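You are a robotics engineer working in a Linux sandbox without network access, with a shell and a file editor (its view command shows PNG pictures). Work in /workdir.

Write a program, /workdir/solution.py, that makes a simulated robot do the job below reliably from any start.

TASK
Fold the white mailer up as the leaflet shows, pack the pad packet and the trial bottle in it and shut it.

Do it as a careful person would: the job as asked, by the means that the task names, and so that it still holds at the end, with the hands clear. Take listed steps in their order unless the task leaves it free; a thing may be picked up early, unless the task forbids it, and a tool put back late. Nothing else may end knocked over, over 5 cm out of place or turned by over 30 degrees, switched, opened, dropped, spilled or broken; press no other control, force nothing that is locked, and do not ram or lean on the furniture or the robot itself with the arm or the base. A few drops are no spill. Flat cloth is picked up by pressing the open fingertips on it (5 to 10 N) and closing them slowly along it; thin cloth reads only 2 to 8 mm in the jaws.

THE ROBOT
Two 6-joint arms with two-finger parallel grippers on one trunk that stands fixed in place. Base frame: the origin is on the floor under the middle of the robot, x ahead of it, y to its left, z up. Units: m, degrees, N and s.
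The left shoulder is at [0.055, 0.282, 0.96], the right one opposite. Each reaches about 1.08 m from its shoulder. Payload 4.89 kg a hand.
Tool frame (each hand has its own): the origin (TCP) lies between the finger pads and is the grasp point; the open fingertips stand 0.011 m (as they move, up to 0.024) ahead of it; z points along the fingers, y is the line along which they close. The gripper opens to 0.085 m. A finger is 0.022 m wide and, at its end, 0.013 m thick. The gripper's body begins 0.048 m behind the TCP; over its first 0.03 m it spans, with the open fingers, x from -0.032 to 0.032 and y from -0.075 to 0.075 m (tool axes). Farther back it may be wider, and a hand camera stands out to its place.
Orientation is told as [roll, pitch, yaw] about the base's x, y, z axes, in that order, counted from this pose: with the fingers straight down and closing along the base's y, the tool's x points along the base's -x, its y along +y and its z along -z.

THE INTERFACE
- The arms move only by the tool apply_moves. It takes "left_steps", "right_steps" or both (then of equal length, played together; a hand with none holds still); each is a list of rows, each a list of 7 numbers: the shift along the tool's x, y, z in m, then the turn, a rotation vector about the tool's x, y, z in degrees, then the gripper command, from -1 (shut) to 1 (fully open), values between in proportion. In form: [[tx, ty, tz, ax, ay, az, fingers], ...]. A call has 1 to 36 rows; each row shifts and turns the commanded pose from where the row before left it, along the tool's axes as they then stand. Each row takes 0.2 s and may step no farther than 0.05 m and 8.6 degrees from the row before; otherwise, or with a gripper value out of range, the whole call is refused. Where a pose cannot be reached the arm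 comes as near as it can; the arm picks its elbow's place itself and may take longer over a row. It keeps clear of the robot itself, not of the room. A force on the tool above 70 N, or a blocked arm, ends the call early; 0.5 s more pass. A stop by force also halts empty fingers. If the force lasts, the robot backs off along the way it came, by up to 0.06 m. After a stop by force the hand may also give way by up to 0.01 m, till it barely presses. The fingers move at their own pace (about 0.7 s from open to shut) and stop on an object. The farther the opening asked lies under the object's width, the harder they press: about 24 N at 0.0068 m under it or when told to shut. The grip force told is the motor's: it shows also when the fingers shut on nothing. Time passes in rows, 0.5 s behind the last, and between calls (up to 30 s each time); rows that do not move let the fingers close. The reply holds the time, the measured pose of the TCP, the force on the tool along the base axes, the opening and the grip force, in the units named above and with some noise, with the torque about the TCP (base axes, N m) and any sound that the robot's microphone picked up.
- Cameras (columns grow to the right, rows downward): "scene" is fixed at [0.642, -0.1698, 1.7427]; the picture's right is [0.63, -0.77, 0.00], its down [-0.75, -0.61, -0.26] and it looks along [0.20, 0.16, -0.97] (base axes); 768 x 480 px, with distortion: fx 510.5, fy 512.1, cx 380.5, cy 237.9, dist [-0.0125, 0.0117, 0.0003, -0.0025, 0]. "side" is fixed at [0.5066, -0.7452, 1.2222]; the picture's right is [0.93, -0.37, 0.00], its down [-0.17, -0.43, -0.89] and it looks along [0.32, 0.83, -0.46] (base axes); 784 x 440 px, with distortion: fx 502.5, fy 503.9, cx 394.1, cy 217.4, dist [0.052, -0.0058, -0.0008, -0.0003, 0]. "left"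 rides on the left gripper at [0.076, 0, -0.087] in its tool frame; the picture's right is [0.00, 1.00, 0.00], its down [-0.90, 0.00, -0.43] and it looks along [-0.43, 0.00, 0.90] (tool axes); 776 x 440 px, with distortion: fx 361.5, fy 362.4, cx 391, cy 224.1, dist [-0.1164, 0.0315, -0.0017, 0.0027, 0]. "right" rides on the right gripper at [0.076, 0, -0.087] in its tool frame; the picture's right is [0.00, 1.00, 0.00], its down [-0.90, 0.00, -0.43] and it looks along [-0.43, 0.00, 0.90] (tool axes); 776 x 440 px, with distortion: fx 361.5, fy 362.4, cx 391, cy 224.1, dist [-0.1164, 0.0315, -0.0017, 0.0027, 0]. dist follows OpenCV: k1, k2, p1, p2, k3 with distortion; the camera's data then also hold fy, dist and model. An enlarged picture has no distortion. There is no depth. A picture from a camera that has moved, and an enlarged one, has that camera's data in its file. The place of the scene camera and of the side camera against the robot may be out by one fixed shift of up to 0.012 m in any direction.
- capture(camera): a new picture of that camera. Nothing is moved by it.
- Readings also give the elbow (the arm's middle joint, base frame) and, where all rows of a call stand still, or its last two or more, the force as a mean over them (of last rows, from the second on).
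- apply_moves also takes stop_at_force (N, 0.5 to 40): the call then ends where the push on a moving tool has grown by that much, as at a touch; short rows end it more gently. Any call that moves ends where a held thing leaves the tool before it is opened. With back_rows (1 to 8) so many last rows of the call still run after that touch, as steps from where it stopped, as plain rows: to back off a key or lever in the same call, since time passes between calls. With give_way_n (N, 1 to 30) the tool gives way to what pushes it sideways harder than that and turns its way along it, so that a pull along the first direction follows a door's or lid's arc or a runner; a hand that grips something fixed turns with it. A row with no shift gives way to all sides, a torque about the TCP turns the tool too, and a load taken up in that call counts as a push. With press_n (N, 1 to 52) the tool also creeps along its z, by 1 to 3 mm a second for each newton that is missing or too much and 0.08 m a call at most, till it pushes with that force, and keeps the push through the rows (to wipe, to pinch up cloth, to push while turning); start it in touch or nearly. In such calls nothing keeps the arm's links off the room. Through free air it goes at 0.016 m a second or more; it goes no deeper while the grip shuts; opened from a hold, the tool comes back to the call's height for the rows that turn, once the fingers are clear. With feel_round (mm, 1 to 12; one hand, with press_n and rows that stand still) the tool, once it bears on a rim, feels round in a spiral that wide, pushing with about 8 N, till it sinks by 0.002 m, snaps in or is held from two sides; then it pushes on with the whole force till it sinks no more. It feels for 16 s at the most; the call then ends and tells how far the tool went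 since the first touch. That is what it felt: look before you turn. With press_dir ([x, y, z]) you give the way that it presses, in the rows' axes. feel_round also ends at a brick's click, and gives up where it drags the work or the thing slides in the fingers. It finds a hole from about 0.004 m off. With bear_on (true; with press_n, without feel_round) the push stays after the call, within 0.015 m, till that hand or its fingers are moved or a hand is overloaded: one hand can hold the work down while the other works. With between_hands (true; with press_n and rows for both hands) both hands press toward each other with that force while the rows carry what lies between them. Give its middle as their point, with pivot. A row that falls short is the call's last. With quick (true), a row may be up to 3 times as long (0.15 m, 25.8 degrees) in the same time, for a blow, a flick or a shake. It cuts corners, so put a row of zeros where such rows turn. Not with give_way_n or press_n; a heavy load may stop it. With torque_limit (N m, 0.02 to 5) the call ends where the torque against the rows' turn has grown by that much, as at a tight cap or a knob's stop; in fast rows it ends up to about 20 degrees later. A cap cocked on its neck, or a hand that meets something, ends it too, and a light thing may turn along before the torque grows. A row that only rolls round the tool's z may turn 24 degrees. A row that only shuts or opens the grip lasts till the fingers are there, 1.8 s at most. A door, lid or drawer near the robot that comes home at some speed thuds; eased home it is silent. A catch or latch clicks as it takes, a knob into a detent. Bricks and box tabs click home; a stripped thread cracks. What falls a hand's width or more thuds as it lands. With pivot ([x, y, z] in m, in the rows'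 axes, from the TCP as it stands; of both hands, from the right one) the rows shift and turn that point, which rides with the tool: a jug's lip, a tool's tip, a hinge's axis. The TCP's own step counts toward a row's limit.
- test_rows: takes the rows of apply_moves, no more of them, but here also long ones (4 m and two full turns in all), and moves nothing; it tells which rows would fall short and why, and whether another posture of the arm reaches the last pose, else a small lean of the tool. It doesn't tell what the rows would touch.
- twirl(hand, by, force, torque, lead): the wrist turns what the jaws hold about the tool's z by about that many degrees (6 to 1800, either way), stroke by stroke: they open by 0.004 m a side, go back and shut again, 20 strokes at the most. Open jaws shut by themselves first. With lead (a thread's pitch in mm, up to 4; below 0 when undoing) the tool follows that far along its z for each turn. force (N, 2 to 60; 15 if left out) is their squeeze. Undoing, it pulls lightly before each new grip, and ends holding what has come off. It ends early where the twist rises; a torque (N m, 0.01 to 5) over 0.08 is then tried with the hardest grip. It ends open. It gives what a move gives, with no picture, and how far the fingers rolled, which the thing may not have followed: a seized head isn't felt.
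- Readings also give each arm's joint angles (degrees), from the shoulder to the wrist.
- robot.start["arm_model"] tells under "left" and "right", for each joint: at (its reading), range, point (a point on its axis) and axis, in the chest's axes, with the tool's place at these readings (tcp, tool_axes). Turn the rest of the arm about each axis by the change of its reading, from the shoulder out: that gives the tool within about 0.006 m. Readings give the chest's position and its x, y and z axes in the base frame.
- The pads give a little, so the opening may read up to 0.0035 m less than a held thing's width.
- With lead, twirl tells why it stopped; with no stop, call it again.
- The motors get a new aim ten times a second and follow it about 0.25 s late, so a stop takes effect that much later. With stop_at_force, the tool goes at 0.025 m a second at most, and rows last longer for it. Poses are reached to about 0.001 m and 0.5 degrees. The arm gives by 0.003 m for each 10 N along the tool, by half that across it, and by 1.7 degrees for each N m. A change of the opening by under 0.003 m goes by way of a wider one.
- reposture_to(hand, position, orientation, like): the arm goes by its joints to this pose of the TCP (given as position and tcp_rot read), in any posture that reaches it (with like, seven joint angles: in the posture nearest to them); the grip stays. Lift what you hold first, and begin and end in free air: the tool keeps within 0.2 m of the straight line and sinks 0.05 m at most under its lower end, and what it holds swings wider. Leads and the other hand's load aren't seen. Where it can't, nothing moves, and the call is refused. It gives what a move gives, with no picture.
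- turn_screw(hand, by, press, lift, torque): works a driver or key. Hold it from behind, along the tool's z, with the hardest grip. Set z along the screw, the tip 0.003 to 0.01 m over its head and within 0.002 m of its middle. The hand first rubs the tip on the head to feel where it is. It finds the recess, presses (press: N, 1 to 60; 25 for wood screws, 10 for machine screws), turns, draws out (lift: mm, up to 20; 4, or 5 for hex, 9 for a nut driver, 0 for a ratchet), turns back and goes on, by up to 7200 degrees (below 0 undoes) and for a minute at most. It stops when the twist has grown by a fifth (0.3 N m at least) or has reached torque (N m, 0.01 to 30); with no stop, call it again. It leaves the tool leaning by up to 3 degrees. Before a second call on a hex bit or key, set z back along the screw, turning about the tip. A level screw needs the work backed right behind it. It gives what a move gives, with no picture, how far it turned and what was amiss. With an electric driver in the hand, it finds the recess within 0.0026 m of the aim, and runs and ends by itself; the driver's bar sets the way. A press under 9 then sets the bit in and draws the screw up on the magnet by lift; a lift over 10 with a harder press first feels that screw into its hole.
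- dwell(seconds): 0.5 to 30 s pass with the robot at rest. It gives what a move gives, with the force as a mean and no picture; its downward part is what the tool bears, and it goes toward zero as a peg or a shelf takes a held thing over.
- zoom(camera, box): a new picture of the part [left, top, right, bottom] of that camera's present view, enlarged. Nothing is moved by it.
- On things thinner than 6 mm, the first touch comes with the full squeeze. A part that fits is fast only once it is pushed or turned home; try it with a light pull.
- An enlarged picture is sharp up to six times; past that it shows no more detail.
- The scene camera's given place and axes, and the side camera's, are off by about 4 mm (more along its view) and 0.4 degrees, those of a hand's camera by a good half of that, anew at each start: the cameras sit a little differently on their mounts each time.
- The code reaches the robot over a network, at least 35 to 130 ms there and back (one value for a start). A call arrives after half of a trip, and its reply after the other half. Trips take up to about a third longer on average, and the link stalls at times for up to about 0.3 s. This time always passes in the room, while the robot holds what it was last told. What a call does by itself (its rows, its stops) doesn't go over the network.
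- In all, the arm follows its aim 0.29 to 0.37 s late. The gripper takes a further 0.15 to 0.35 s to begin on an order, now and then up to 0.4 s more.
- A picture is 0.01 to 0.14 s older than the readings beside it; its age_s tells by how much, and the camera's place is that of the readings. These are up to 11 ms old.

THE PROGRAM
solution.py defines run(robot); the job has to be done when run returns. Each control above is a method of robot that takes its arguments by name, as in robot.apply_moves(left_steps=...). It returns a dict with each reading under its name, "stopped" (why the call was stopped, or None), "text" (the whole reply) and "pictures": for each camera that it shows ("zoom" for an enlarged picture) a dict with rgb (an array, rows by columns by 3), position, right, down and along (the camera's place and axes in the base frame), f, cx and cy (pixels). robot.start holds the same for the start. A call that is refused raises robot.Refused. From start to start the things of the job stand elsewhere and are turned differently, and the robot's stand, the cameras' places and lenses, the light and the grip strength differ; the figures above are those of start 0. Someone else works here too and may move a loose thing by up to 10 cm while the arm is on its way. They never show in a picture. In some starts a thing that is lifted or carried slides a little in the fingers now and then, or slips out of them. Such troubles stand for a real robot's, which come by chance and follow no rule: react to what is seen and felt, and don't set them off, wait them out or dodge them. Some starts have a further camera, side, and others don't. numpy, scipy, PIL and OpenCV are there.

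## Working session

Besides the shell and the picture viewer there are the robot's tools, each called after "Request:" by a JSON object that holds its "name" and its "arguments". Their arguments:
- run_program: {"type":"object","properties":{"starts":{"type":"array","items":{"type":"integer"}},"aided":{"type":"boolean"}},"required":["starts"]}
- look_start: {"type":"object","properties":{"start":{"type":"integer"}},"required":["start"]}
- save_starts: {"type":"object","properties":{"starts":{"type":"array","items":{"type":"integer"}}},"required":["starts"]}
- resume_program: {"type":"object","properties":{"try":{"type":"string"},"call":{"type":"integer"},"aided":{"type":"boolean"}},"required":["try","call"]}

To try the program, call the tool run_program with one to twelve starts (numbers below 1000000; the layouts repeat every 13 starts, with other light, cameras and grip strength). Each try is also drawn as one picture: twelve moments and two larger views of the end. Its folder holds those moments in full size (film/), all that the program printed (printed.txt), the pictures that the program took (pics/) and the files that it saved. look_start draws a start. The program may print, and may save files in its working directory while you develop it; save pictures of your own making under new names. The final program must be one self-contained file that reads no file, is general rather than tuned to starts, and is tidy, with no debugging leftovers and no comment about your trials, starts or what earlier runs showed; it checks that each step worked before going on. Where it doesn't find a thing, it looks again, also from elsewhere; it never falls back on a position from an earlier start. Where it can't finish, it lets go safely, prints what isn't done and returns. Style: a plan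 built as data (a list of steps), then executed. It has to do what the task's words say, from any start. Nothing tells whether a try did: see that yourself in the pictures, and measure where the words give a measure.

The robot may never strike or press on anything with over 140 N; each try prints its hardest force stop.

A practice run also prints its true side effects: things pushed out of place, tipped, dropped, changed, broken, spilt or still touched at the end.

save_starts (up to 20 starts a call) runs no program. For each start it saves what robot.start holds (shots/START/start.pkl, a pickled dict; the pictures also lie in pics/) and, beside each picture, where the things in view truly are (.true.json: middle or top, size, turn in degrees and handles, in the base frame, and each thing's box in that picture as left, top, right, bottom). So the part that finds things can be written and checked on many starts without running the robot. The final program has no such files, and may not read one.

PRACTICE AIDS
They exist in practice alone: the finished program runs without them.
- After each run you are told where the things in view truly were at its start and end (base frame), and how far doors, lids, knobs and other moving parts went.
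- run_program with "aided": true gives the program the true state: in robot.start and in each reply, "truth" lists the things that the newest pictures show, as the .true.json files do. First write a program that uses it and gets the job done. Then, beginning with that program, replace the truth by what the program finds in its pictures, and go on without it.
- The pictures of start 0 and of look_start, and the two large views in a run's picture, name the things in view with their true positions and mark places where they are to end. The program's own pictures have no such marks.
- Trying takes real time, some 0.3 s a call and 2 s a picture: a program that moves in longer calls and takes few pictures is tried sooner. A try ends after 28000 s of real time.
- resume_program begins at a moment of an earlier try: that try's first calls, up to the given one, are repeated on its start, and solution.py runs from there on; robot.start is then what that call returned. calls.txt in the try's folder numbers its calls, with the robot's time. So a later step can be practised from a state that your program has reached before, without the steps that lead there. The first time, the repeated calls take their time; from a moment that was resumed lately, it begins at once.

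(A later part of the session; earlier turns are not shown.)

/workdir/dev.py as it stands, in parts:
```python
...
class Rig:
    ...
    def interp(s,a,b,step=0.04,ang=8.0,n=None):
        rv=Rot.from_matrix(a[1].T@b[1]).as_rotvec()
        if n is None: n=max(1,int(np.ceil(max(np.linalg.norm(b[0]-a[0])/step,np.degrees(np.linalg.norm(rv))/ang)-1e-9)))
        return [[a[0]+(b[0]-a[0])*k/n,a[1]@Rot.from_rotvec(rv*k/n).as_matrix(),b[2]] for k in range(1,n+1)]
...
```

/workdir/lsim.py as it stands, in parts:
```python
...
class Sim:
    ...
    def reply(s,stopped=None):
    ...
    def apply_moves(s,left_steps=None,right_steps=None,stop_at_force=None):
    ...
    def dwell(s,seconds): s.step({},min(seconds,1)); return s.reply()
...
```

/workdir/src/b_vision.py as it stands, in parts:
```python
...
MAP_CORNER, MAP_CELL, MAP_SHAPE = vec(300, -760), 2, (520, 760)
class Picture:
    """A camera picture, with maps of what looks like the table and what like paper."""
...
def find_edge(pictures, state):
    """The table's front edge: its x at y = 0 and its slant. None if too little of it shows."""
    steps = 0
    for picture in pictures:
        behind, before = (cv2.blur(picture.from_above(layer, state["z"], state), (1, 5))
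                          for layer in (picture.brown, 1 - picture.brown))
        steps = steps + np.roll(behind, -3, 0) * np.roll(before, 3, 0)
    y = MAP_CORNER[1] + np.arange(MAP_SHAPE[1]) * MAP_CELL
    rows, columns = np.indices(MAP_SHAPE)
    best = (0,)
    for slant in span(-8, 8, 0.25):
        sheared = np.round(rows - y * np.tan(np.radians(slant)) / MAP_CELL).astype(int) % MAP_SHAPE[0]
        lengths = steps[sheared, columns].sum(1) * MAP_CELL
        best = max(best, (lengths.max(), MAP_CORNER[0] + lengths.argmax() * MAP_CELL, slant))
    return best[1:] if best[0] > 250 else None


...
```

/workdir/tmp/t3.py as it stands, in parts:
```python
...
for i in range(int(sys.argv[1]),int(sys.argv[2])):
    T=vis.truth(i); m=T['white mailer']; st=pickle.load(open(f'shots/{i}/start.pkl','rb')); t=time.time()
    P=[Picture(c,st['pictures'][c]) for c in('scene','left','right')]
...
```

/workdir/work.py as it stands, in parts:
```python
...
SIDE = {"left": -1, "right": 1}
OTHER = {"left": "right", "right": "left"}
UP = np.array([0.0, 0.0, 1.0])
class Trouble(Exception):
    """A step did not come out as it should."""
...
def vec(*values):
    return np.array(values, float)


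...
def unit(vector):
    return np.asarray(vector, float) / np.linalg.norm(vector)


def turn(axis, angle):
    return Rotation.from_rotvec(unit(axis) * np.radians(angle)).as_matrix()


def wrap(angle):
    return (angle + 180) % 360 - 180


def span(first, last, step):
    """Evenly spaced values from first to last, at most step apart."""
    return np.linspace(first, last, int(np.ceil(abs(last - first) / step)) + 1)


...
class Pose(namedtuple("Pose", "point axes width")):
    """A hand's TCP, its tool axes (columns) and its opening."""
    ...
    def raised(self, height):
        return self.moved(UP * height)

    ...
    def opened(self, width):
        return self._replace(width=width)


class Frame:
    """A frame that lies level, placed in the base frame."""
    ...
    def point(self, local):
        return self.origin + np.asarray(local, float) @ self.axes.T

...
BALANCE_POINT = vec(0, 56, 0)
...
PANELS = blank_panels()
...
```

```bash
cd /workdir && python3 - <<'E'
s=open('src/b_vision.py').read()
a=s.index("    y = MAP_CORNER[1] + np.arange"); b=s.index("        best = max(best, (lengths.max()")
s=s[:a]+'''    best = (0,)
    for slant in span(-8, 8, 0.5):
        slope = np.tan(np.radians(slant))
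        shear = np.array([[1, 0, 0], [slope, 1, slope * MAP_CORNER[1] / MAP_CELL]])
        lengths = cv2.warpAffine(steps, shear, MAP_SHAPE[::-1]).sum(1) * MAP_CELL
'''+s[b:]
open('src/b_vision.py','w').write(s)
E
cat > src/c_arms.py <<'E'
# ---------------------------------------------------------------- the arms

FINGERS_DOWN = np.diag([-1.0, 1.0, -1.0])
FULL_OPENING = 85
ROWS_PER_CALL = 36


def untwisted(along):
    """The tool axes that result from leaning the fingers from straight down to this direction."""
    lean = np.arccos(np.clip(-along[2], -1, 1))
    return Rotation.from_rotvec(np.cross(-UP, along) / np.sinc(lean / np.pi)).as_matrix() @ FINGERS_DOWN


def twist_of(hand, axes):
    """The tool's twist about its fingers, counted within the range of the last joint."""
    x, y, _ = untwisted(axes[:, 2]).T @ axes[:, 0]
    middle = -35 * SIDE[hand]
    return middle + wrap(np.degrees(np.arctan2(y, x)) - middle)


def rotation_between(a, b):
    return np.degrees(Rotation.from_matrix(a.T @ b).as_rotvec())


def between(hand, a, b, step, bend):
    """Poses from a to b, at most step and bend apart."""
    count = max(1, int(np.ceil(np.linalg.norm(b.point - a.point) / step)))
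    twists = twist_of(hand, a.axes), twist_of(hand, b.axes)
    while True:
        shares = np.linspace(0, 1, count + 1)
        axes = [untwisted(unit((1 - k) * a.axes[:, 2] + k * b.axes[:, 2]))
                @ turn(UP, np.interp(k, (0, 1), twists)) for k in shares]
        widest = max(np.linalg.norm(rotation_between(*pair)) for pair in zip(axes, axes[1:]))
        if widest <= bend:
            return [Pose(a.point + k * (b.point - a.point), r, b.width) for k, r in zip(shares, axes)][1:]
        count = int(np.ceil(count * widest / bend))


def reach_of(hand, x, y):
    """The level distance of a point from the axis of that arm's first joint."""
    return np.hypot(x - 60, y + 420 * SIDE[hand])


class Arms:
    """Moves the hands through poses and keeps the latest readings."""

    def __init__(self, robot):
        self.robot, self.reading, self.heard = robot, robot.start, ""
        self.aim = {hand: self.measured(hand) for hand in SIDE}

    def measured(self, hand):
        turned = Rotation.from_euler("xyz", self.reading[f"{hand}_tcp_rot"], degrees=True)
        return Pose(vec(*self.reading[f"{hand}_position"]) * 1000, turned.as_matrix() @ FINGERS_DOWN,
                    self.width(hand))

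    def width(self, hand):
        return self.reading[f"{hand}_width"] * 1000

    def force(self, hand):
        return vec(*self.reading[f"{hand}_ft_force"])

    def wait(self, seconds):
        self.reading = self.robot.dwell(seconds=seconds)

    def capture(self, *cameras):
        return [Picture(camera, self.robot.capture(camera=camera)["pictures"][camera]) for camera in cameras]

    def move(self, hand, *poses, **options):
        return self.together({hand: poses}, **options)

    def together(self, routes, step=45, bend=8, **options):
        """Move each hand through its poses, all at once. Tell whether a touch ended the move."""
        paths = {}
        for hand, poses in routes.items():
            paths[hand] = [self.aim[hand]]
            for pose in poses:
                paths[hand] += between(hand, paths[hand][-1], pose, step, bend)
        length = max(map(len, paths.values()))
        paths = {hand: path[1:] + path[-1:] * (length - len(path)) for hand, path in paths.items()}
        for first in range(0, length - 1, ROWS_PER_CALL):
            stop = self.send({hand: path[first:first + ROWS_PER_CALL] for hand, path in paths.items()}, options)
            if stop and "held thing" in stop:
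                row = first + int(re.search(r"row (\d+)", stop).group(1)) - 1
                return self.together({hand: path[row:] for hand, path in paths.items()}, step, bend, **options)
            if stop and "stop_at_force" not in options:
                raise Trouble(f"a move was stopped: {stop}")
            if stop:
                return True
        return False

    def send(self, paths, options):
        """One call of apply_moves; gives the reason if it was stopped."""
        rows = {f"{hand}_steps": [
            [*map(float, (b.point - a.point) @ a.axes / 1000), *map(float, rotation_between(a.axes, b.axes)),
             float(np.clip(2 * b.width / FULL_OPENING - 1, -1, 1))]
            for a, b in zip([self.aim[hand]] + path, path)] for hand, path in paths.items()}
        self.reading = reply = self.robot.apply_moves(**rows, **options)
        self.heard += reply.get("heard") or ""
        short = any("out of reach" in key for key in reply)
        for hand, path in paths.items():
            self.aim[hand] = path[-1]
            if short or reply["stopped"] or "press_n" in options:
                self.aim[hand] = self.measured(hand).opened(path[-1].width)
        if short:
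            raise Trouble("a pose is out of reach")
        return reply["stopped"]

    def grip(self, hand, width):
        """Set the opening and let the fingers get there."""
        self.move(hand, *[self.aim[hand].opened(width)] * 3)
        return self.width(hand)


E
cat > src/d_align.py <<'E'
# ---------------------------------------------------------------- turning the blank

WORK_DEPTH = 64
PIVOTS = [vec(*np.mean(panel.outline, 0), 0) for name, panel in PANELS.items() if "top" not in name]
PUSH_SPOTS = [(vec(s * u, v, 0), vec(s * out_u, out_v, 0)) for s in (-1, 1) for u, v, out_u, out_v in (
    (195, 49.4, 0, 1), (195, -49.4, 0, -1), (217.9, 28, 1, 0), (217.9, -28, 1, 0), (133, 84, 1, 0),
    (133, -84, 1, 0), (133.3, 180, 1, 0), (73.3, 246, 1, 0), (35, 280.5, 0, 1), (55, -117.2, 0, -1))]
PAD = 6.5

Swing = namedtuple("Swing", "pivot spot outward pusher angles")


def plan_swing(blank, bench, obstacles):
    """The best way to turn the blank toward the bench's yaw: one finger pins it, one pushes its rim.

    Points are complex numbers in the bench's frame, whose origin lies WORK_DEPTH behind the edge.
    """
    def flat(points):
        local = bench.local(points)
        return local[..., 0] + 1j * local[..., 1]

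    def within_reach(hand, points):
        x, y, _ = bench.point(np.column_stack([points.real, points.imag, 0 * points.real])).T
        return reach_of(hand, x, y) < 880

    needed = wrap(bench.yaw - blank.yaw)
    corners = flat(blank.point([(u, v, 0) for panel in PANELS.values() for u, v in panel.outline]))
    deepest = max(corners.imag.max() + 2, 420 - WORK_DEPTH)
    best = np.inf, None
    for whole in {needed, needed - np.sign(needed) * 360 * (abs(needed) > 135)}:
        angles = span(0, whole, 4)
        spin = np.exp(1j * np.radians(angles))
        for pivot in PIVOTS:
            pin = flat(blank.point(pivot))
            rim = pin + np.outer(spin, corners - pin)
            balance = pin + spin * (flat(blank.point(BALANCE_POINT)) - pin)
            safe = (rim.imag.max(1) <= deepest) & (balance.imag > 60 - WORK_DEPTH) & (pin.imag > 25 - WORK_DEPTH)
            for obstacle in obstacles:
                safe &= abs(rim - flat(obstacle)).min(1) > 75
            cost = 2 * abs(whole - angles) + 0.4 * abs(balance - 115j)
            for spot, outward in PUSH_SPOTS:
                if np.cross(outward, spot - pivot)[2] * np.sign(whole) < 120:
                    continue
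                finger = pin + spin * (flat(blank.point(spot + PAD * outward)) - pin)
                pusher = "right" if finger[0].real > pin.real else "left"
                apart = (finger - pin) * SIDE[pusher]
                fine = (safe & (abs(apart) > 200) & (abs(np.angle(apart, deg=True)) < 50)
                        & (finger.imag > 25 - WORK_DEPTH) & within_reach(pusher, finger)
                        & within_reach(OTHER[pusher], pin + 0 * finger))
                count = np.argmin([*fine, False])
                if count > 2 and cost[2:count].min() < best[0]:
                    last = 2 + cost[2:count].argmin()
                    best = cost[last], Swing(pivot, spot + PAD * outward, outward, pusher, angles[:last + 1])
    return best[1]


E
cat src/*.py > work.py
cat > tmp/t4.py <<'E'
import sys,time; sys.path.insert(0,'/workdir')
from work import *
L=[(729,-36,-55,590),(768,-103,-130,590),(828,-17,51,590),(757,-59,-69,590),(749,106,-92,590),(802,-90,42,642),(787,79,-67,590),(730,-14,-75,590),(748,-65,-50,590),(786,-57,-117,640),(854,-95,80,688),(741,19,-62,590),(801,-44,-2,590)]
rng=np.random.default_rng(0)
for k in range(int(sys.argv[1])):
    e=rng.uniform(585,700); yaw=rng.uniform(-180,180); b=vec(e+rng.uniform(110,280),rng.uniform(-130,130),0)-turn(UP,yaw)@BALANCE_POINT
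    L.append((b[0],b[1],yaw,e))
for i,(x,y,yaw,e) in enumerate(L):
    B=Frame(e+64,0,740,-90); F=Frame(x,y,740,yaw); out=[]; t=time.time()
    obs=[B.point((s*400,100,0)) for s in(-1,1)]
    for k in range(7):
        if abs(wrap(B.yaw-F.yaw))<=9: break
        w=plan_swing(F,B,obs)
        if w is None: out.append('NONE'); break
        a=w.angles[-1]; p=F.point(w.pivot); F=Frame(*(p+turn(UP,a)@(F.origin-p)),F.yaw+a)
        out.append((round(a),w.pusher[0],np.round(w.pivot[:2]).astype(int).tolist(),np.round(w.spot[:2]).astype(int).tolist()))
    if i<13 or 'NONE' in out or len(out)>3: print(i,round(wrap(-90-yaw)),out,np.round(B.local(F.origin)[:2]),round(wrap(B.yaw-F.yaw)),'%.1f'%(time.time()-t))
E
python3 tmp/t4.py 200
```

```text
0 -35 [(-31, 'r', [0, 85], [140, -84])] [-7. 60.] -4 0.0
1 40 [(28, 'l', [112, 83], [-140, -84]), (12, 'l', [118, 0], [-195, 56])] [113.  23.] 0 0.0
2 -141 [(-59, 'r', [112, 83], [-55, -124]), (-27, 'r', [-105, 153], [140, -84]), (-55, 'l', [118, 0], [-140, 180])] [-85.  68.] 0 0.1
3 -21 [(-21, 'r', [-105, 153], [195, 56])] [11. 55.] 0 0.0
4 2 [] [-106.   95.] 2 0.0
5 -132 [(-40, 'r', [112, 83], [-55, -124]), (-32, 'r', [0, 85], [140, -84]), (-32, 'l', [118, 0], [-80, 246]), (-24, 'l', [112, -83], [-140, 84])] [ 4. 70.] -4 0.2
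6 -23 [(-23, 'r', [-112, 83], [140, -84])] [-103.   83.] 0 0.0
7 -15 [(-15, 'r', [-112, 83], [195, 56])] [-4. 44.] 0 0.0
8 -40 [(-40, 'r', [-105, 153], [224, 28])] [-9. -9.] 0 0.0
9 27 [(19, 'l', [112, 83], [-140, -84])] [72. 38.] 8 0.0
10 -170 [(-40, 'r', [0, 85], [-195, -56]), (-16, 'r', [105, 153], [-55, -124]), 'NONE'] [144.  22.] -115 0.1
11 -28 [(-28, 'r', [-118, 0], [195, 56])] [-5. 32.] 0 0.0
12 -88 [(-36, 'l', [-118, 0], [-80, 246]), (-36, 'r', [-105, 153], [140, -84]), (-16, 'r', [0, 0], [195, 56])] [70. 16.] 0 0.1
14 121 [(16, 'l', [0, 170], [195, -56]), (35, 'r', [0, 0], [80, 246]), (12, 'r', [0, 0], [140, 180]), 'NONE'] [-126.  136.] 59 0.2
15 113 ['NONE'] [ 78. 207.] 113 0.0
16 78 [(12, 'r', [118, 0], [80, 246]), 'NONE'] [  7. 151.] 66 0.1
17 -105 [(-43, 'l', [0, 0], [-80, 246]), (-16, 'l', [0, 0], [-140, 180]), (-35, 'r', [-112, 83], [140, -84]), (-12, 'r', [0, 0], [195, 56])] [63. 28.] 0 0.1
19 -48 ['NONE'] [-83. 178.] -48 0.0
20 -144 [(-27, 'r', [105, 153], [-195, -56]), (-35, 'l', [-112, 83], [35, 287]), (-43, 'l', [0, 0], [-140, 180]), 'NONE'] [146.  83.] -39 0.1
21 -170 [(-43, 'r', [112, 83], [-195, -56]), (-36, 'r', [112, 83], [-55, -124]), (-43, 'r', [0, 85], [140, -84]), (-47, 'l', [118, 0], [-140, 180])] [-41.  46.] 0 0.1
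22 130 [(31, 'l', [0, 170], [195, -56]), (35, 'r', [118, 0], [80, 246]), 'NONE'] [-114.  145.] 63 0.1
25 150 [(32, 'l', [0, 264], [195, -56]), (40, 'l', [-112, 83], [55, -124]), (51, 'r', [0, 0], [80, 246]), (28, 'l', [0, 0], [-195, 56])] [ 5. 59.] 0 0.1
26 69 [(19, 'r', [118, 0], [80, 246]), (23, 'r', [0, 0], [140, 180]), (11, 'r', [0, -103], [224, 28]), (15, 'r', [0, 0], [195, -56])] [-14.  70.] 0 0.1
27 163 [(40, 'l', [0, 85], [195, -56]), (44, 'r', [118, 0], [-35, 287]), (32, 'r', [0, 0], [140, 180]), (40, 'l', [112, 83], [-140, -84])] [-18.  28.] 8 0.1
29 -152 [(-28, 'r', [0, 85], [-195, -56]), (-48, 'l', [-118, 0], [35, 287]), (-28, 'l', [0, 0], [-140, 180]), (-36, 'r', [-112, 83], [140, -84]), (-12, 'r', [0, 0], [195, 56])] [26. 33.] 0 0.1
30 52 [(15, 'l', [105, 153], [-140, -84]), 'NONE'] [-146.   71.] 37 0.0
31 106 [(47, 'r', [0, 0], [80, 246]), 'NONE'] [-34. 147.] 59 0.0
32 92 [(12, 'r', [118, 0], [80, 246]), 'NONE'] [-70. 207.] 80 0.0
33 -89 [(-27, 'l', [-118, 0], [-80, 246]), (-12, 'l', [-112, -83], [-140, 180]), (-39, 'r', [-112, 83], [140, -84]), (-12, 'r', [0, 0], [195, 56])] [54. 31.] 0 0.1
34 -174 [(-8, 'l', [0, 170], [195, 56]), (16, 'l', [-207, 0], [140, 180]), (36, 'l', [-207, 0], [195, -56]), (20, 'r', [0, 0], [-195, 56]), (28, 'l', [-118, 0], [55, -124]), 'NONE'] [ 7. 26.] 95 0.2
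35 -172 [(12, 'l', [-112, 83], [80, 246]), (-16, 'r', [207, 0], [-140, 180]), (-47, 'r', [0, 170], [-195, -56]), (-51, 'l', [-118, 0], [35, 287]), (-67, 'r', [0, 85], [140, -84])] [ 2. 57.] -4 0.2
36 139 ['NONE'] [-156.  255.] 139 0.0
37 100 [(44, 'r', [0, 0], [140, 180]), 'NONE'] [-139.  207.] 56 0.0
39 -104 ['NONE'] [-58. 135.] -104 0.0
40 -174 ['NONE'] [129. 206.] -174 0.0
41 84 [(11, 'r', [118, 0], [80, 246]), (11, 'r', [112, -83], [140, 180]), 'NONE'] [-109.  171.] 61 0.1
42 66 ['NONE'] [ 61. 166.] 66 0.0
43 -65 ['NONE'] [ 35. 186.] -65 0.0
46 -112 [(-28, 'l', [-112, 83], [35, 287]), (-44, 'l', [0, 0], [-140, 180]), 'NONE'] [134.  83.] -40 0.1
47 -136 [(-28, 'r', [0, 264], [-195, -56]), (-36, 'l', [0, 0], [-80, 246]), (-16, 'l', [0, 0], [-140, 180]), 'NONE'] [140. 141.] -56 0.1
48 -124 [(-20, 'r', [0, 264], [-195, -56]), (-36, 'l', [0, 0], [-80, 246]), (-8, 'l', [0, 0], [-140, 180]), 'NONE'] [176. 138.] -60 0.1
50 151 [(28, 'l', [0, 0], [195, -56]), (44, 'r', [118, 0], [-35, 287]), (32, 'r', [0, 0], [140, 180]), (36, 'l', [112, 83], [-140, -84]), (12, 'l', [105, 153], [-195, 56])] [-38.   4.] 0 0.1
51 -145 [(-43, 'r', [112, 83], [-55, -124]), 'NONE'] [-55.  42.] -102 0.1
52 44 ['NONE'] [ 75. 153.] 44 0.0
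55 -94 ['NONE'] [-73. 108.] -94 0.0
56 24 ['NONE'] [-104.  145.] 24 0.0
57 105 [(12, 'l', [0, 264], [195, -56]), (16, 'r', [118, 0], [80, 246]), (19, 'r', [0, 0], [140, 180]), 'NONE'] [-159.  162.] 58 0.1
59 30 ['NONE'] [-135.   65.] 30 0.0
61 58 ['NONE'] [-66. 183.] 58 0.0
62 172 [(-24, 'r', [207, 0], [-140, 180]), (-55, 'r', [0, 85], [-195, -56]), (-55, 'l', [0, 0], [-80, 246]), (-43, 'r', [-112, 83], [140, -84]), (-12, 'l', [118, 0], [-140, 180])] [13. 52.] 0 0.2
64 -127 [(-8, 'r', [0, 264], [-195, -56]), 'NONE'] [176. 213.] -119 0.0
65 -178 [(-51, 'r', [0, 85], [-195, -56]), (-36, 'r', [112, 83], [-55, -124]), (-55, 'r', [0, 85], [140, -84]), (-32, 'l', [118, 0], [-140, 180])] [-9. 17.] -4 0.1
67 -80 ['NONE'] [-14. 191.] -80 0.0
69 -138 [(-24, 'r', [0, 170], [-195, -56]), (-16, 'l', [-118, 0], [35, 287]), (-24, 'l', [0, 0], [-80, 246]), (-12, 'l', [0, 0], [-140, 180]), 'NONE'] [197. 125.] -63 0.2
71 166 [(36, 'l', [0, 85], [195, -56]), (36, 'l', [-112, 83], [55, -124]), (28, 'l', [0, 85], [-140, -84]), (43, 'r', [0, 0], [80, 246]), (20, 'r', [-118, 0], [140, 180])] [-19.  14.] 4 0.2
72 159 ['NONE'] [-147.  181.] 159 0.1
73 103 [(36, 'r', [118, 0], [80, 246]), (8, 'r', [0, 0], [140, 180]), 'NONE'] [-122.  189.] 60 0.1
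74 -127 [(-20, 'r', [0, 170], [-195, -56]), (-24, 'l', [-112, 83], [35, 287]), (-28, 'l', [-118, 0], [-80, 246]), (-36, 'r', [-112, 83], [140, -84]), (-20, 'r', [0, 0], [195, 56])] [67.  4.] 0 0.2
76 169 [(-8, 'r', [207, 0], [-140, 180]), (8, 'r', [0, 170], [-195, 56]), (-16, 'l', [-112, 83], [195, 56]), (8, 'r', [0, 170], [-195, 56]), (-8, 'l', [0, 170], [195, 56]), (8, 'r', [0, 170], [-195, 56]), 'NONE'] [-12. 185.] 177 0.5
77 59 ['NONE'] [-123.  137.] 59 0.0
78 -26 ['NONE'] [ 96. 131.] -26 0.0
79 -60 [(-19, 'r', [-105, 153], [140, -84]), (-11, 'l', [207, 0], [-140, 180]), 'NONE'] [120.  83.] -30 0.1
80 90 [(16, 'r', [118, 0], [80, 246]), (20, 'r', [0, 0], [140, 180]), 'NONE'] [-179.  168.] 55 0.1
81 -163 [(16, 'l', [-207, 0], [140, 180]), (-20, 'l', [-105, 153], [195, 56]), (-36, 'r', [0, 264], [-195, -56]), (-44, 'l', [-118, 0], [35, 287]), (-60, 'r', [0, 170], [140, -84]), (-16, 'l', [207, 0], [-140, 180])] [32. 52.] -4 0.4
82 -63 ['NONE'] [-73. 187.] -63 0.0
83 179 [(8, 'l', [-112, 83], [80, 246]), (-12, 'r', [112, 83], [-80, 246]), (12, 'l', [-207, 0], [140, 180]), (56, 'l', [0, 85], [195, -56]), (36, 'r', [112, 83], [-35, 287]), (67, 'l', [0, 85], [-140, -84]), (12, 'l', [0, 0], [-195, 56])] [-56.  18.] 0 0.4
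84 -163 [(-44, 'r', [0, 85], [-195, -56]), (-40, 'l', [-112, 83], [35, 287]), (-44, 'l', [0, 0], [-140, 180]), (-32, 'r', [-105, 153], [224, -28])] [ 21. -17.] -4 0.2
87 114 [(27, 'r', [112, 83], [-35, 287]), (27, 'r', [0, 0], [140, 180]), 'NONE'] [-195.  155.] 59 0.1
88 -120 [(-36, 'l', [-118, 0], [35, 287]), (-44, 'l', [0, 0], [-140, 180]), (-28, 'r', [-112, 83], [140, -84]), (-12, 'r', [0, 0], [195, 56])] [52. 30.] 0 0.2
89 153 [(27, 'l', [-105, 153], [195, -56]), (35, 'r', [118, 0], [-35, 287]), (23, 'r', [0, 0], [140, 180]), 'NONE'] [-197.  123.] 67 0.2
91 -68 [(-15, 'l', [0, 0], [-140, 180]), (-15, 'r', [-112, 83], [140, -84]), 'NONE'] [154.  89.] -38 0.1
93 -84 ['NONE'] [163. 193.] -84 0.0
95 -29 ['NONE'] [105. 157.] -29 0.0
97 -110 [(-32, 'l', [-112, 83], [35, 287]), (-20, 'l', [112, -83], [-80, 246]), (-16, 'l', [0, 0], [-140, 180]), (-32, 'r', [-112, 83], [140, -84]), (-12, 'r', [0, 0], [195, 56])] [64. 29.] 0 0.2
100 93 [(27, 'r', [118, 0], [80, 246]), 'NONE'] [-20. 196.] 66 0.1
101 -161 [(-35, 'r', [0, 85], [-195, -56]), (-27, 'r', [105, 153], [-55, -124]), 'NONE'] [89.  5.] -98 0.1
102 126 [(43, 'r', [112, 83], [-35, 287]), (43, 'r', [0, 0], [140, 180]), (27, 'l', [105, 153], [-140, -84]), (12, 'r', [-112, -83], [140, 84])] [-43.  46.] 0 0.1
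103 -121 [(-8, 'r', [0, 170], [-195, -56]), (-19, 'l', [-112, 83], [35, 287]), (-39, 'l', [0, 0], [-140, 180]), 'NONE'] [165. 116.] -54 0.2
106 -180 [(-16, 'l', [0, 170], [195, 56]), (-48, 'r', [0, 170], [-195, -56]), (-40, 'l', [-112, 83], [35, 287]), (-36, 'l', [112, 83], [-80, 246]), (-36, 'r', [0, 85], [140, -84])] [41. 40.] -4 0.2
109 154 [(39, 'l', [0, 85], [195, -56]), (28, 'r', [112, 83], [-35, 287]), (43, 'r', [0, 0], [140, 180]), (12, 'l', [112, 83], [-140, -84]), 'NONE'] [-116.   64.] 32 0.1
110 -155 [(8, 'r', [0, 170], [-195, 56]), 'NONE'] [-65. 247.] -163 0.1
111 121 [(23, 'l', [0, 170], [195, -56]), (35, 'r', [118, 0], [80, 246]), 'NONE'] [-58. 138.] 63 0.1
113 112 ['NONE'] [77. 83.] 112 0.0
114 93 [(43, 'r', [0, 0], [80, 246]), (12, 'l', [105, 153], [-140, -84]), (8, 'r', [-207, 0], [140, 180]), (31, 'l', [105, 153], [-195, 56])] [-55.   4.] 0 0.1
116 -117 [(-19, 'r', [0, 264], [-195, -56]), (-23, 'l', [-118, 0], [-80, 246]), (-12, 'l', [-112, -83], [-140, 180]), 'NONE'] [ 63. 157.] -62 0.1
117 130 [(20, 'l', [0, 170], [195, -56]), (24, 'r', [112, 83], [-35, 287]), (39, 'r', [0, 0], [140, 180]), (32, 'l', [105, 153], [-140, -84]), (16, 'l', [0, 0], [-195, 56])] [-44.  20.] 0 0.1
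119 -103 [(-36, 'l', [-118, 0], [-80, 246]), (-8, 'l', [-112, -83], [-140, 180]), 'NONE'] [ 78. 170.] -59 0.1
120 -135 [(-52, 'r', [112, 83], [-55, -124]), (-28, 'r', [-105, 153], [140, -84]), (-40, 'l', [118, 0], [-80, 246]), (-16, 'l', [112, -83], [-140, 84])] [-65.  68.] 0 0.1
121 -121 [(-19, 'r', [0, 170], [-195, -56]), (-31, 'l', [-118, 0], [-80, 246]), (-12, 'l', [0, 0], [-140, 180]), 'NONE'] [127. 141.] -58 0.1
123 20 ['NONE'] [-63. 158.] 20 0.0
124 147 [(28, 'l', [0, 170], [195, -56]), (40, 'r', [112, 83], [-35, 287]), (48, 'l', [0, 170], [-140, -84]), (20, 'r', [-207, 0], [140, 180]), (12, 'l', [105, 153], [-195, 56])] [-31.   1.] 0 0.1
125 34 [(8, 'l', [112, 83], [-140, -84]), 'NONE'] [-119.  102.] 26 0.0
129 -128 [(-31, 'r', [105, 153], [-55, -124]), (-23, 'r', [0, 85], [140, -84]), (-43, 'l', [112, 83], [-80, 246]), (-31, 'l', [112, -83], [-140, 84])] [46. 53.] 0 0.1
130 156 [(35, 'l', [0, 85], [195, -56]), (43, 'r', [118, 0], [-35, 287]), (31, 'r', [0, 0], [140, 180]), (35, 'l', [112, 83], [-140, -84]), (12, 'l', [0, 0], [-195, 56])] [-25.  31.] 0 0.2
134 -153 [(-35, 'r', [0, 170], [-195, -56]), (-31, 'l', [-112, 83], [35, 287]), (-20, 'l', [112, -83], [-80, 246]), (-16, 'l', [0, 0], [-140, 180]), 'NONE'] [166. 124.] -51 0.1
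136 -130 [(-16, 'r', [105, 153], [-195, -56]), (-32, 'r', [105, 153], [-55, -124]), (-43, 'l', [0, 0], [-80, 246]), (-32, 'r', [0, 85], [140, -84])] [-15.  25.] -8 0.1
137 95 [(44, 'r', [0, 0], [140, 180]), (16, 'l', [105, 153], [-140, -84]), 'NONE'] [-134.   74.] 36 0.1
138 135 [(36, 'l', [0, 170], [195, -56]), (48, 'r', [118, 0], [80, 246]), (36, 'l', [105, 153], [-140, -84]), (16, 'l', [105, 153], [-195, 56])] [-37. -11.] 0 0.1
139 -84 ['NONE'] [-67.  71.] -84 0.0
140 104 [(27, 'r', [118, 0], [80, 246]), 'NONE'] [-113.  163.] 77 0.0
141 -145 [(-23, 'r', [0, 85], [-195, -56]), (-43, 'l', [-112, 83], [35, 287]), (-51, 'l', [0, 0], [-140, 180]), (-16, 'r', [-112, 83], [140, -84]), (-12, 'l', [112, -83], [-140, 84])] [38. 51.] 0 0.1
142 172 [(12, 'r', [105, 153], [-195, 56]), (44, 'l', [0, 170], [195, -56]), (40, 'r', [112, 83], [-35, 287]), (60, 'l', [0, 85], [-140, -84]), (16, 'l', [0, 0], [-195, 56])] [-78.   4.] 0 0.2
143 -117 [(-23, 'r', [105, 153], [-55, -124]), (-55, 'r', [0, 85], [140, -84]), (-27, 'l', [207, 0], [-140, 180]), (-12, 'r', [-105, 153], [195, 56])] [50. 17.] 0 0.1
144 176 [(12, 'r', [0, 170], [-195, 56]), (44, 'l', [0, 170], [195, -56]), (40, 'r', [112, 83], [-35, 287]), (48, 'l', [0, 170], [-140, -84]), (20, 'r', [-207, 0], [140, 180]), (12, 'l', [105, 153], [-195, 56])] [-44.   6.] 0 0.2
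145 -84 [(-8, 'l', [-207, 0], [-80, 246]), 'NONE'] [ 11. 206.] -77 0.0
150 126 [(39, 'l', [-105, 153], [55, -124]), (51, 'r', [0, 0], [80, 246]), (24, 'r', [0, 0], [140, 180]), (12, 'r', [-112, -83], [140, 84])] [ 3. 61.] 0 0.1
158 -148 [(-20, 'r', [0, 85], [-195, -56]), (-36, 'r', [112, 83], [-55, -124]), 'NONE'] [-17.  16.] -92 0.1
159 164 [(-16, 'r', [207, 0], [-140, 180]), (20, 'r', [105, 153], [-195, 56]), (44, 'l', [0, 85], [195, -56]), (36, 'r', [112, 83], [-35, 287]), (44, 'r', [0, 0], [140, 180]), (24, 'l', [112, 83], [-140, -84]), (12, 'l', [0, 0], [-195, 56])] [-79.  29.] 0 0.3
161 -75 ['NONE'] [ 58. 160.] -75 0.0
162 -24 ['NONE'] [ 84. 146.] -24 0.0
163 -170 [(-43, 'r', [105, 153], [-195, -56]), (-36, 'r', [112, 83], [-55, -124]), (-51, 'r', [0, 85], [140, -84]), (-39, 'l', [118, 0], [-140, 180])] [-82.  29.] 0 0.2
164 -121 [(-35, 'l', [-118, 0], [35, 287]), (-39, 'l', [0, 0], [-140, 180]), (-35, 'r', [-112, 83], [140, -84]), (-12, 'r', [0, 0], [195, 56])] [62. 28.] 0 0.2
170 179 ['NONE'] [-114.  149.] 179 0.1
174 -127 [(-20, 'r', [0, 264], [-195, -56]), (-32, 'l', [0, 0], [-80, 246]), (-16, 'l', [0, 0], [-140, 180]), 'NONE'] [167. 133.] -59 0.2
176 28 ['NONE'] [-127.  141.] 28 0.0
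178 64 ['NONE'] [-44. 155.] 64 0.0
180 -61 ['NONE'] [ 60. 183.] -61 0.0
181 79 ['NONE'] [68. 47.] 79 0.0
184 59 [(23, 'l', [105, 153], [-140, -84]), 'NONE'] [-130.   68.] 35 0.1
186 143 [(24, 'l', [0, 264], [195, -56]), (40, 'r', [112, 83], [-35, 287]), (64, 'l', [0, 85], [-140, -84]), (16, 'l', [0, 0], [-195, 56])] [-71.  10.] 0 0.2
187 -67 ['NONE'] [ 70. 191.] -67 0.0
188 85 [(12, 'r', [118, 0], [80, 246]), (12, 'r', [112, -83], [140, 180]), 'NONE'] [-80. 165.] 62 0.1
190 -125 [(-27, 'r', [0, 170], [-195, -56]), (-43, 'l', [0, 0], [-140, 180]), 'NONE'] [ 84. 149.] -55 0.1
191 -99 [(-12, 'r', [0, 264], [-195, -56]), (-16, 'l', [-118, 0], [-80, 246]), (-12, 'l', [-112, -83], [-140, 180]), 'NONE'] [ 61. 162.] -59 0.1
192 111 [(16, 'l', [0, 170], [195, -56]), (24, 'r', [118, 0], [80, 246]), (12, 'r', [112, -83], [140, 180]), 'NONE'] [-41. 157.] 59 0.1
194 176 [(-12, 'r', [112, 83], [-80, 246]), (-12, 'r', [112, 83], [-195, -56]), (36, 'r', [0, 170], [-195, 56]), (44, 'l', [0, 170], [195, -56]), (40, 'l', [-112, 83], [55, -124]), (52, 'r', [0, 0], [80, 246]), (28, 'l', [0, 0], [-195, 56])] [-19.  52.] 0 0.3
196 -114 [(-16, 'r', [0, 264], [-195, -56]), (-24, 'l', [-118, 0], [-80, 246]), 'NONE'] [140. 163.] -75 0.1
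198 -114 [(-24, 'l', [-112, 83], [35, 287]), (-16, 'l', [-118, 0], [-80, 246]), (-16, 'l', [0, 0], [-140, 180]), 'NONE'] [213. 150.] -59 0.2
201 145 [(20, 'l', [0, 85], [195, -56]), (28, 'l', [-105, 153], [55, -124]), (8, 'l', [0, 85], [-140, -84]), 'NONE'] [-99.  -3.] 90 0.2
203 34 ['NONE'] [-141.  168.] 34 0.0
204 157 ['NONE'] [-129.  113.] 157 0.0
206 -175 [(24, 'r', [0, 170], [-195, 56]), (43, 'l', [0, 170], [195, -56]), (39, 'r', [112, 83], [-35, 287]), (35, 'r', [-118, 0], [140, 180]), (43, 'l', [105, 153], [-224, -28])] [-27. -10.] 0 0.2
208 86 [(19, 'r', [118, 0], [80, 246]), 'NONE'] [-27. 190.] 66 0.0
211 -147 [(-36, 'r', [112, 83], [-195, -56]), (-56, 'l', [0, 0], [-80, 246]), (-44, 'r', [-112, 83], [140, -84]), (-12, 'r', [0, 0], [195, 56])] [37. 29.] 0 0.2
```

```bash
cd /workdir && cat src/[a-c]*.py > work.py && cat > solution.py <<'E'
import sys; sys.path.insert(0,'/workdir')
from work import *
np.set_printoptions(suppress=True,precision=1)
def run(robot):
    a=Arms(robot)
    def blank():
        tr=robot.capture(camera='scene')['truth']; tr=tr['things'] if isinstance(tr,dict) else tr
        m=[t for t in tr if t['name']=='white mailer'][0]; return Frame(m['centre'][0]*1000,m['centre'][1]*1000,740,m['yaw'])
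    F=blank()
    for ang,step,dz,sh in((30,8,-1,0),(-30,30,-1,0),(30,30,0.5,0),(-30,30,-4,0),(30,3,0,0),(0,10,-1,-40),(0,40,-1,40)):
        c=F.point((0,20,0))
        def P(h,t,k=0): return Frame(c[0]+k,c[1],740,-90+t).pose((SIDE[h]*105,0,dz),camera=(SIDE[h],0,0))
        a.together({h:[P(h,-ang).raised(30),P(h,-ang).raised(5)] for h in SIDE})
        a.together({h:[P(h,-ang)] for h in SIDE},step=3); f=[a.force(h)[2] for h in SIDE]
        d=[a.measured(h).point-a.aim[h].point for h in SIDE]
        a.together({h:[P(h,t,sh) for t in span(-ang,ang,min(7.5,step/1.83))] for h in SIDE},step=step)
        a.together({h:[P(h,ang,sh).raised(30)] for h in SIDE})
        G=blank(); print(ang*2,sh,'step',step,'F',f,'->',wrap(G.yaw-F.yaw),G.point((0,20,0))-c,'drift',*d,*[rotation_between(a.aim[h].axes,a.measured(h).axes) for h in SIDE]); F=G
E
```

```text
(no output)
```

Request:
{"name": "run_program", "arguments": {"starts": [4,7], "aided": true}}

```text
start 4: the program ran to its end; ended at 50 s after 37 calls; force stops 0; side effects: none; picture: runs/043_start4/film.png
truly, at the start (base frame, m): white mailer middle [0.749, 0.106, 0.741], turned -92.0 degrees; pad packet middle [0.916, 0.352, 0.749], turned -1.0 degrees; white mailer inside top [0.753, 0.106, 0.742], turned -92.0 degrees; trial bottle middle [0.661, -0.228, 0.75], turned -73.0 degrees; white mailer right front ear middle [0.662, 0.002, 0.741], turned to -0.0 degrees (shut 90.0, open 0.0); white mailer right inner wall middle [0.743, -0.08, 0.741], turned to 0.0 degrees (shut 90.0, open 0.0); white mailer right wall top middle [0.744, -0.046, 0.741], turned to 0.0 degrees (shut 90.0, open 0.0); white mailer right outer wall middle [0.745, -0.012, 0.741], turned to -0.0 degrees (shut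 90.0, open 0.0); white mailer front wall middle [0.664, 0.109, 0.741], turned to 0.0 degrees (shut 90.0, open 0.0); white mailer right back ear middle [0.829, -0.003, 0.741], turned to 0.0 degrees (shut 90.0, open 0.0)
truly, at the end (base frame, m): white mailer middle [0.77, 0.104, 0.741], turned -59.0 degrees; pad packet middle [0.912, 0.363, 0.749], turned -9.0 degrees; white mailer inside top [0.774, 0.106, 0.742], turned -59.0 degrees; trial bottle middle [0.661, -0.228, 0.75], turned -73.0 degrees; white mailer left back ear middle [0.788, 0.239, 0.741], turned to 0.0 degrees (shut 90.0, open 0.0); white mailer right outer wall middle [0.83, 0.003, 0.741], turned to -0.0 degrees (shut 90.0, open 0.0); white mailer right wall top middle [0.848, -0.027, 0.741], turned to 0.3 degrees (shut 90.0, open 0.0); white mailer right front ear middle [0.753, -0.031, 0.741], turned to 0.1 degrees (shut 90.0, open 0.0); white mailer left lid wing middle [0.865, 0.279, 0.741], turned to 0.2 degrees (shut 90.0, open 0.0); white mailer back wall middle [0.844, 0.148, 0.741], turned to -0.0 degrees (shut 90.0, open 0.0); white mailer right inner wall middle [0.865, -0.056, 0.741], turned to 0.0 degrees (shut 90.0, open 0.0); white mailer left outer wall middle [0.71, 0.206, 0.741], turned to 0.0 degrees (shut 90.0, open 0.0); white mailer right back ear middle [0.897, 0.055, 0.741], turned to 0.2 degrees (shut 90.0, open 0.0); white mailer left wall top middle [0.693, 0.235, 0.741], turned to 0.4 degrees (shut 90.0, open 0.0); white mailer lid middle [0.916, 0.191, 0.741], turned to 0.0 degrees (shut 90.0, open 0.0); white mailer front wall middle [0.697, 0.061, 0.741], turned to 0.1 degrees (shut 90.0, open 0.0)
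truly, parts that move: white mailer right front ear turns from 90 (shut) to 0 (open) degrees: -0 at the start, -0 to 0.2 on the way, 0.1 at the end; white mailer right inner wall turns from 90 (shut) to 0 (open) degrees: 0 at the start, 0 to 0.1 on the way, 0 at the end; white mailer right wall top turns from 90 (shut) to 0 (open) degrees: 0 at the start, 0 to 0.5 on the way, 0.3 at the end; white mailer right outer wall turns from 90 (shut) to 0 (open) degrees: -0 at the start, -0 to -0 on the way, -0 at the end; white mailer front wall turns from 90 (shut) to 0 (open) degrees: 0 at the start, 0 to 0.1 on the way, 0.1 at the end; white mailer right back ear turns from 90 (shut) to 0 (open) degrees: 0 at the start, 0 to 0.2 on the way, 0.2 at the end; white mailer left back ear turns from 90 (shut) to 0 (open) degrees: 0 at the start, 0 to 0.1 on the way, 0 at the end; white mailer left outer wall turns from 90 (shut) to 0 (open) degrees: -0 at the start, -0 to -0 on the way, 0 at the end
60 0 step 8 F [np.float64(4.2), np.float64(3.0)] -> 49.0 [-0.3  0.3  0. ] drift [ 0.1 -0.3  2.7] [0.1 0.4 2.5] [-0.  -0.1  0. ] [-0.2  0.1 -0.1]
-60 0 step 30 F [np.float64(6.4), np.float64(3.8)] -> -45.0 [1.3 2.1 0. ] drift [ 1.3 -0.1  2.5] [ 0.2 -0.5  2.4] [0.1 0.  0. ] [ 0.1 -0.2  0.1]
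60 0 step 30 F [np.float64(4.4), np.float64(1.8)] -> 36.0 [11.8  6.6  0. ] drift [0.3 0.6 1.1] [-0.4  0.3  0.9] [-0.1 -0.2 -0.1] [0.2 0.  0. ]
-60 0 step 30 F [np.float64(7.8), np.float64(11.0)] -> -57.0 [ 4.2 -0.8  0. ] drift [ 0.7 -0.3  5.4] [-0.6 -0.6  5.4] [ 0.2  0.2 -0.1] [-0.1 -0.3 -0.2]
60 0 step 3 F [np.float64(2.7), np.float64(3.6)] -> 49.0 [1.4 0.5 0. ] drift [ 0.6 -0.   1.5] [ 0.2 -0.4  1.6] [-0.2 -0.1  0.1] [-0.   0.1  0.2]
0 -40 step 10 F [np.float64(2.9), np.float64(2.8)] -> 1.0 [-22.2   0.3   0. ] drift [-0.4  1.9  2.6] [ 0.6 -0.8  2.6] [-0.1  0.  -0.2] [0.2 0.  0. ]
0 40 step 40 F [np.float64(3.1), np.float64(2.8)] -> 0.0 [22.  0.  0.] drift [-1.5  1.   2.5] [ 0.5 -0.9  2.8] [ 0.   0.  -0.2] [ 0.2  0.1 -0. ]

start 7: the program ran to its end; ended at 50 s after 37 calls; force stops 0; side effects: none; picture: runs/043_start7/film.png
truly, at the start (base frame, m): white mailer middle [0.73, -0.014, 0.741], turned -75.0 degrees; pad packet middle [0.825, 0.251, 0.749], turned -54.0 degrees; white mailer inside top [0.734, -0.013, 0.742], turned -75.0 degrees; trial bottle middle [0.737, -0.279, 0.75], turned 171.0 degrees; white mailer right front ear middle [0.678, -0.14, 0.741], turned to -0.0 degrees (shut 90.0, open 0.0); white mailer left inner wall middle [0.681, 0.165, 0.741], turned to 0.0 degrees (shut 90.0, open 0.0); white mailer left wall top middle [0.69, 0.133, 0.741], turned to 0.0 degrees (shut 90.0, open 0.0); white mailer left outer wall middle [0.699, 0.1, 0.741], turned to -0.0 degrees (shut 90.0, open 0.0); white mailer left front ear middle [0.621, 0.067, 0.741], turned to -0.0 degrees (shut 90.0, open 0.0); white mailer front wall middle [0.648, -0.037, 0.741], turned to 0.0 degrees (shut 90.0, open 0.0); white mailer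 right inner wall middle [0.78, -0.194, 0.741], turned to 0.0 degrees (shut 90.0, open 0.0); white mailer right wall top middle [0.771, -0.161, 0.741], turned to 0.0 degrees (shut 90.0, open 0.0); white mailer right outer wall middle [0.762, -0.128, 0.741], turned to -0.0 degrees (shut 90.0, open 0.0); white mailer left back ear middle [0.783, 0.111, 0.741], turned to 0.0 degrees (shut 90.0, open 0.0)
truly, at the end (base frame, m): white mailer middle [0.728, -0.021, 0.741], turned -66.0 degrees; pad packet middle [0.809, 0.267, 0.749], turned -60.0 degrees; white mailer inside top [0.731, -0.019, 0.742], turned -66.0 degrees; trial bottle middle [0.737, -0.279, 0.75], turned 171.0 degrees; white mailer left back ear middle [0.759, 0.111, 0.741], turned to 0.0 degrees (shut 90.0, open 0.0); white mailer right outer wall middle [0.776, -0.128, 0.741], turned to -0.0 degrees (shut 90.0, open 0.0); white mailer right wall top middle [0.791, -0.159, 0.741], turned to 0.9 degrees (shut 90.0, open 0.0); white mailer right front ear middle [0.696, -0.153, 0.741], turned to 0.1 degrees (shut 90.0, open 0.0); white mailer left outer wall middle [0.679, 0.087, 0.741], turned to 0.0 degrees (shut 90.0, open 0.0); white mailer right inner wall middle [0.805, -0.19, 0.742], turned to 0.1 degrees (shut 90.0, open 0.0); white mailer back wall middle [0.805, 0.015, 0.741], turned to -0.0 degrees (shut 90.0, open 0.0); white mailer right back ear middle [0.848, -0.083, 0.741], turned to 0.4 degrees (shut 90.0, open 0.0); white mailer left lid wing middle [0.841, 0.142, 0.741], turned to 0.2 degrees (shut 90.0, open 0.0); white mailer left wall top middle [0.664, 0.118, 0.741], turned to 0.4 degrees (shut 90.0, open 0.0); white mailer left inner wall middle [0.65, 0.148, 0.741], turned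 to 0.2 degrees (shut 90.0, open 0.0); white mailer front wall middle [0.65, -0.056, 0.741], turned to 0.2 degrees (shut 90.0, open 0.0)
truly, parts that move: white mailer right front ear turns from 90 (shut) to 0 (open) degrees: -0 at the start, -0 to 0.1 on the way, 0.1 at the end; white mailer left inner wall turns from 90 (shut) to 0 (open) degrees: 0 at the start, 0 to 0.3 on the way, 0.2 at the end; white mailer left wall top turns from 90 (shut) to 0 (open) degrees: 0 at the start, 0 to 0.6 on the way, 0.4 at the end; white mailer left outer wall turns from 90 (shut) to 0 (open) degrees: -0 at the start, -0 to 0.1 on the way, 0 at the end; white mailer left front ear turns from 90 (shut) to 0 (open) degrees: -0 at the start, -0 to 0.3 on the way, 0.3 at the end; white mailer front wall turns from 90 (shut) to 0 (open) degrees: 0 at the start, 0 to 0.2 on the way, 0.2 at the end; white mailer right inner wall turns from 90 (shut) to 0 (open) degrees: 0 at the start, 0 to 0.1 on the way, 0.1 at the end; white mailer right wall top turns from 90 (shut) to 0 (open) degrees: 0 at the start, 0 to 0.9 on the way, 0.9 at the end
60 0 step 8 F [np.float64(6.2), np.float64(4.2)] -> 40.0 [-7.8 -3.8  0. ] drift [0.4 0.4 2.6] [-1.3  0.4  2.8] [-0.2 -0.1 -0.2] [-0.  -0.2 -0.2]
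-60 0 step 30 F [np.float64(4.3), np.float64(4.6)] -> -35.0 [ 5.3 -1.5  0. ] drift [0.7 1.4 2.5] [-0.1 -0.3  2.5] [-0.1  0.1 -0.2] [ 0.   0.  -0.3]
60 0 step 30 F [np.float64(1.7), np.float64(1.1)] -> 13.0 [-4.   1.1  0. ] drift [0.4 0.1 1.2] [ 0.8 -0.3  1.1] [-0.  -0.1 -0.1] [-0.3  0.1  0. ]
-60 0 step 30 F [np.float64(9.8), np.float64(9.8)] -> -56.0 [0.6 1.3 0. ] drift [ 0.6 -0.1  5.5] [ 0.3 -1.   5.5] [ 0.1  0.1 -0.1] [ 0.2 -0.1  0. ]
60 0 step 3 F [np.float64(0.6), np.float64(3.5)] -> 48.0 [1.7 0.3 0. ] drift [ 0.8 -0.   1.7] [-0.1  0.2  1.6] [-0.3  0.   0. ] [0.1 0.  0.1]
0 -40 step 10 F [np.float64(4.1), np.float64(5.3)] -> 0.0 [-26.  -1.   0.] drift [-0.8  1.   2.7] [ 1.5 -0.3  2.8] [ 0.   0.2 -0.2] [ 0.1 -0.1  0.1]
0 40 step 40 F [np.float64(3.0), np.float64(3.6)] -> -1.0 [27.1 -0.3  0. ] drift [-1.2  2.   2.4] [ 0.8 -0.3  2.5] [ 0.   0.2 -0.2] [ 0.1 -0.1  0.1]
```

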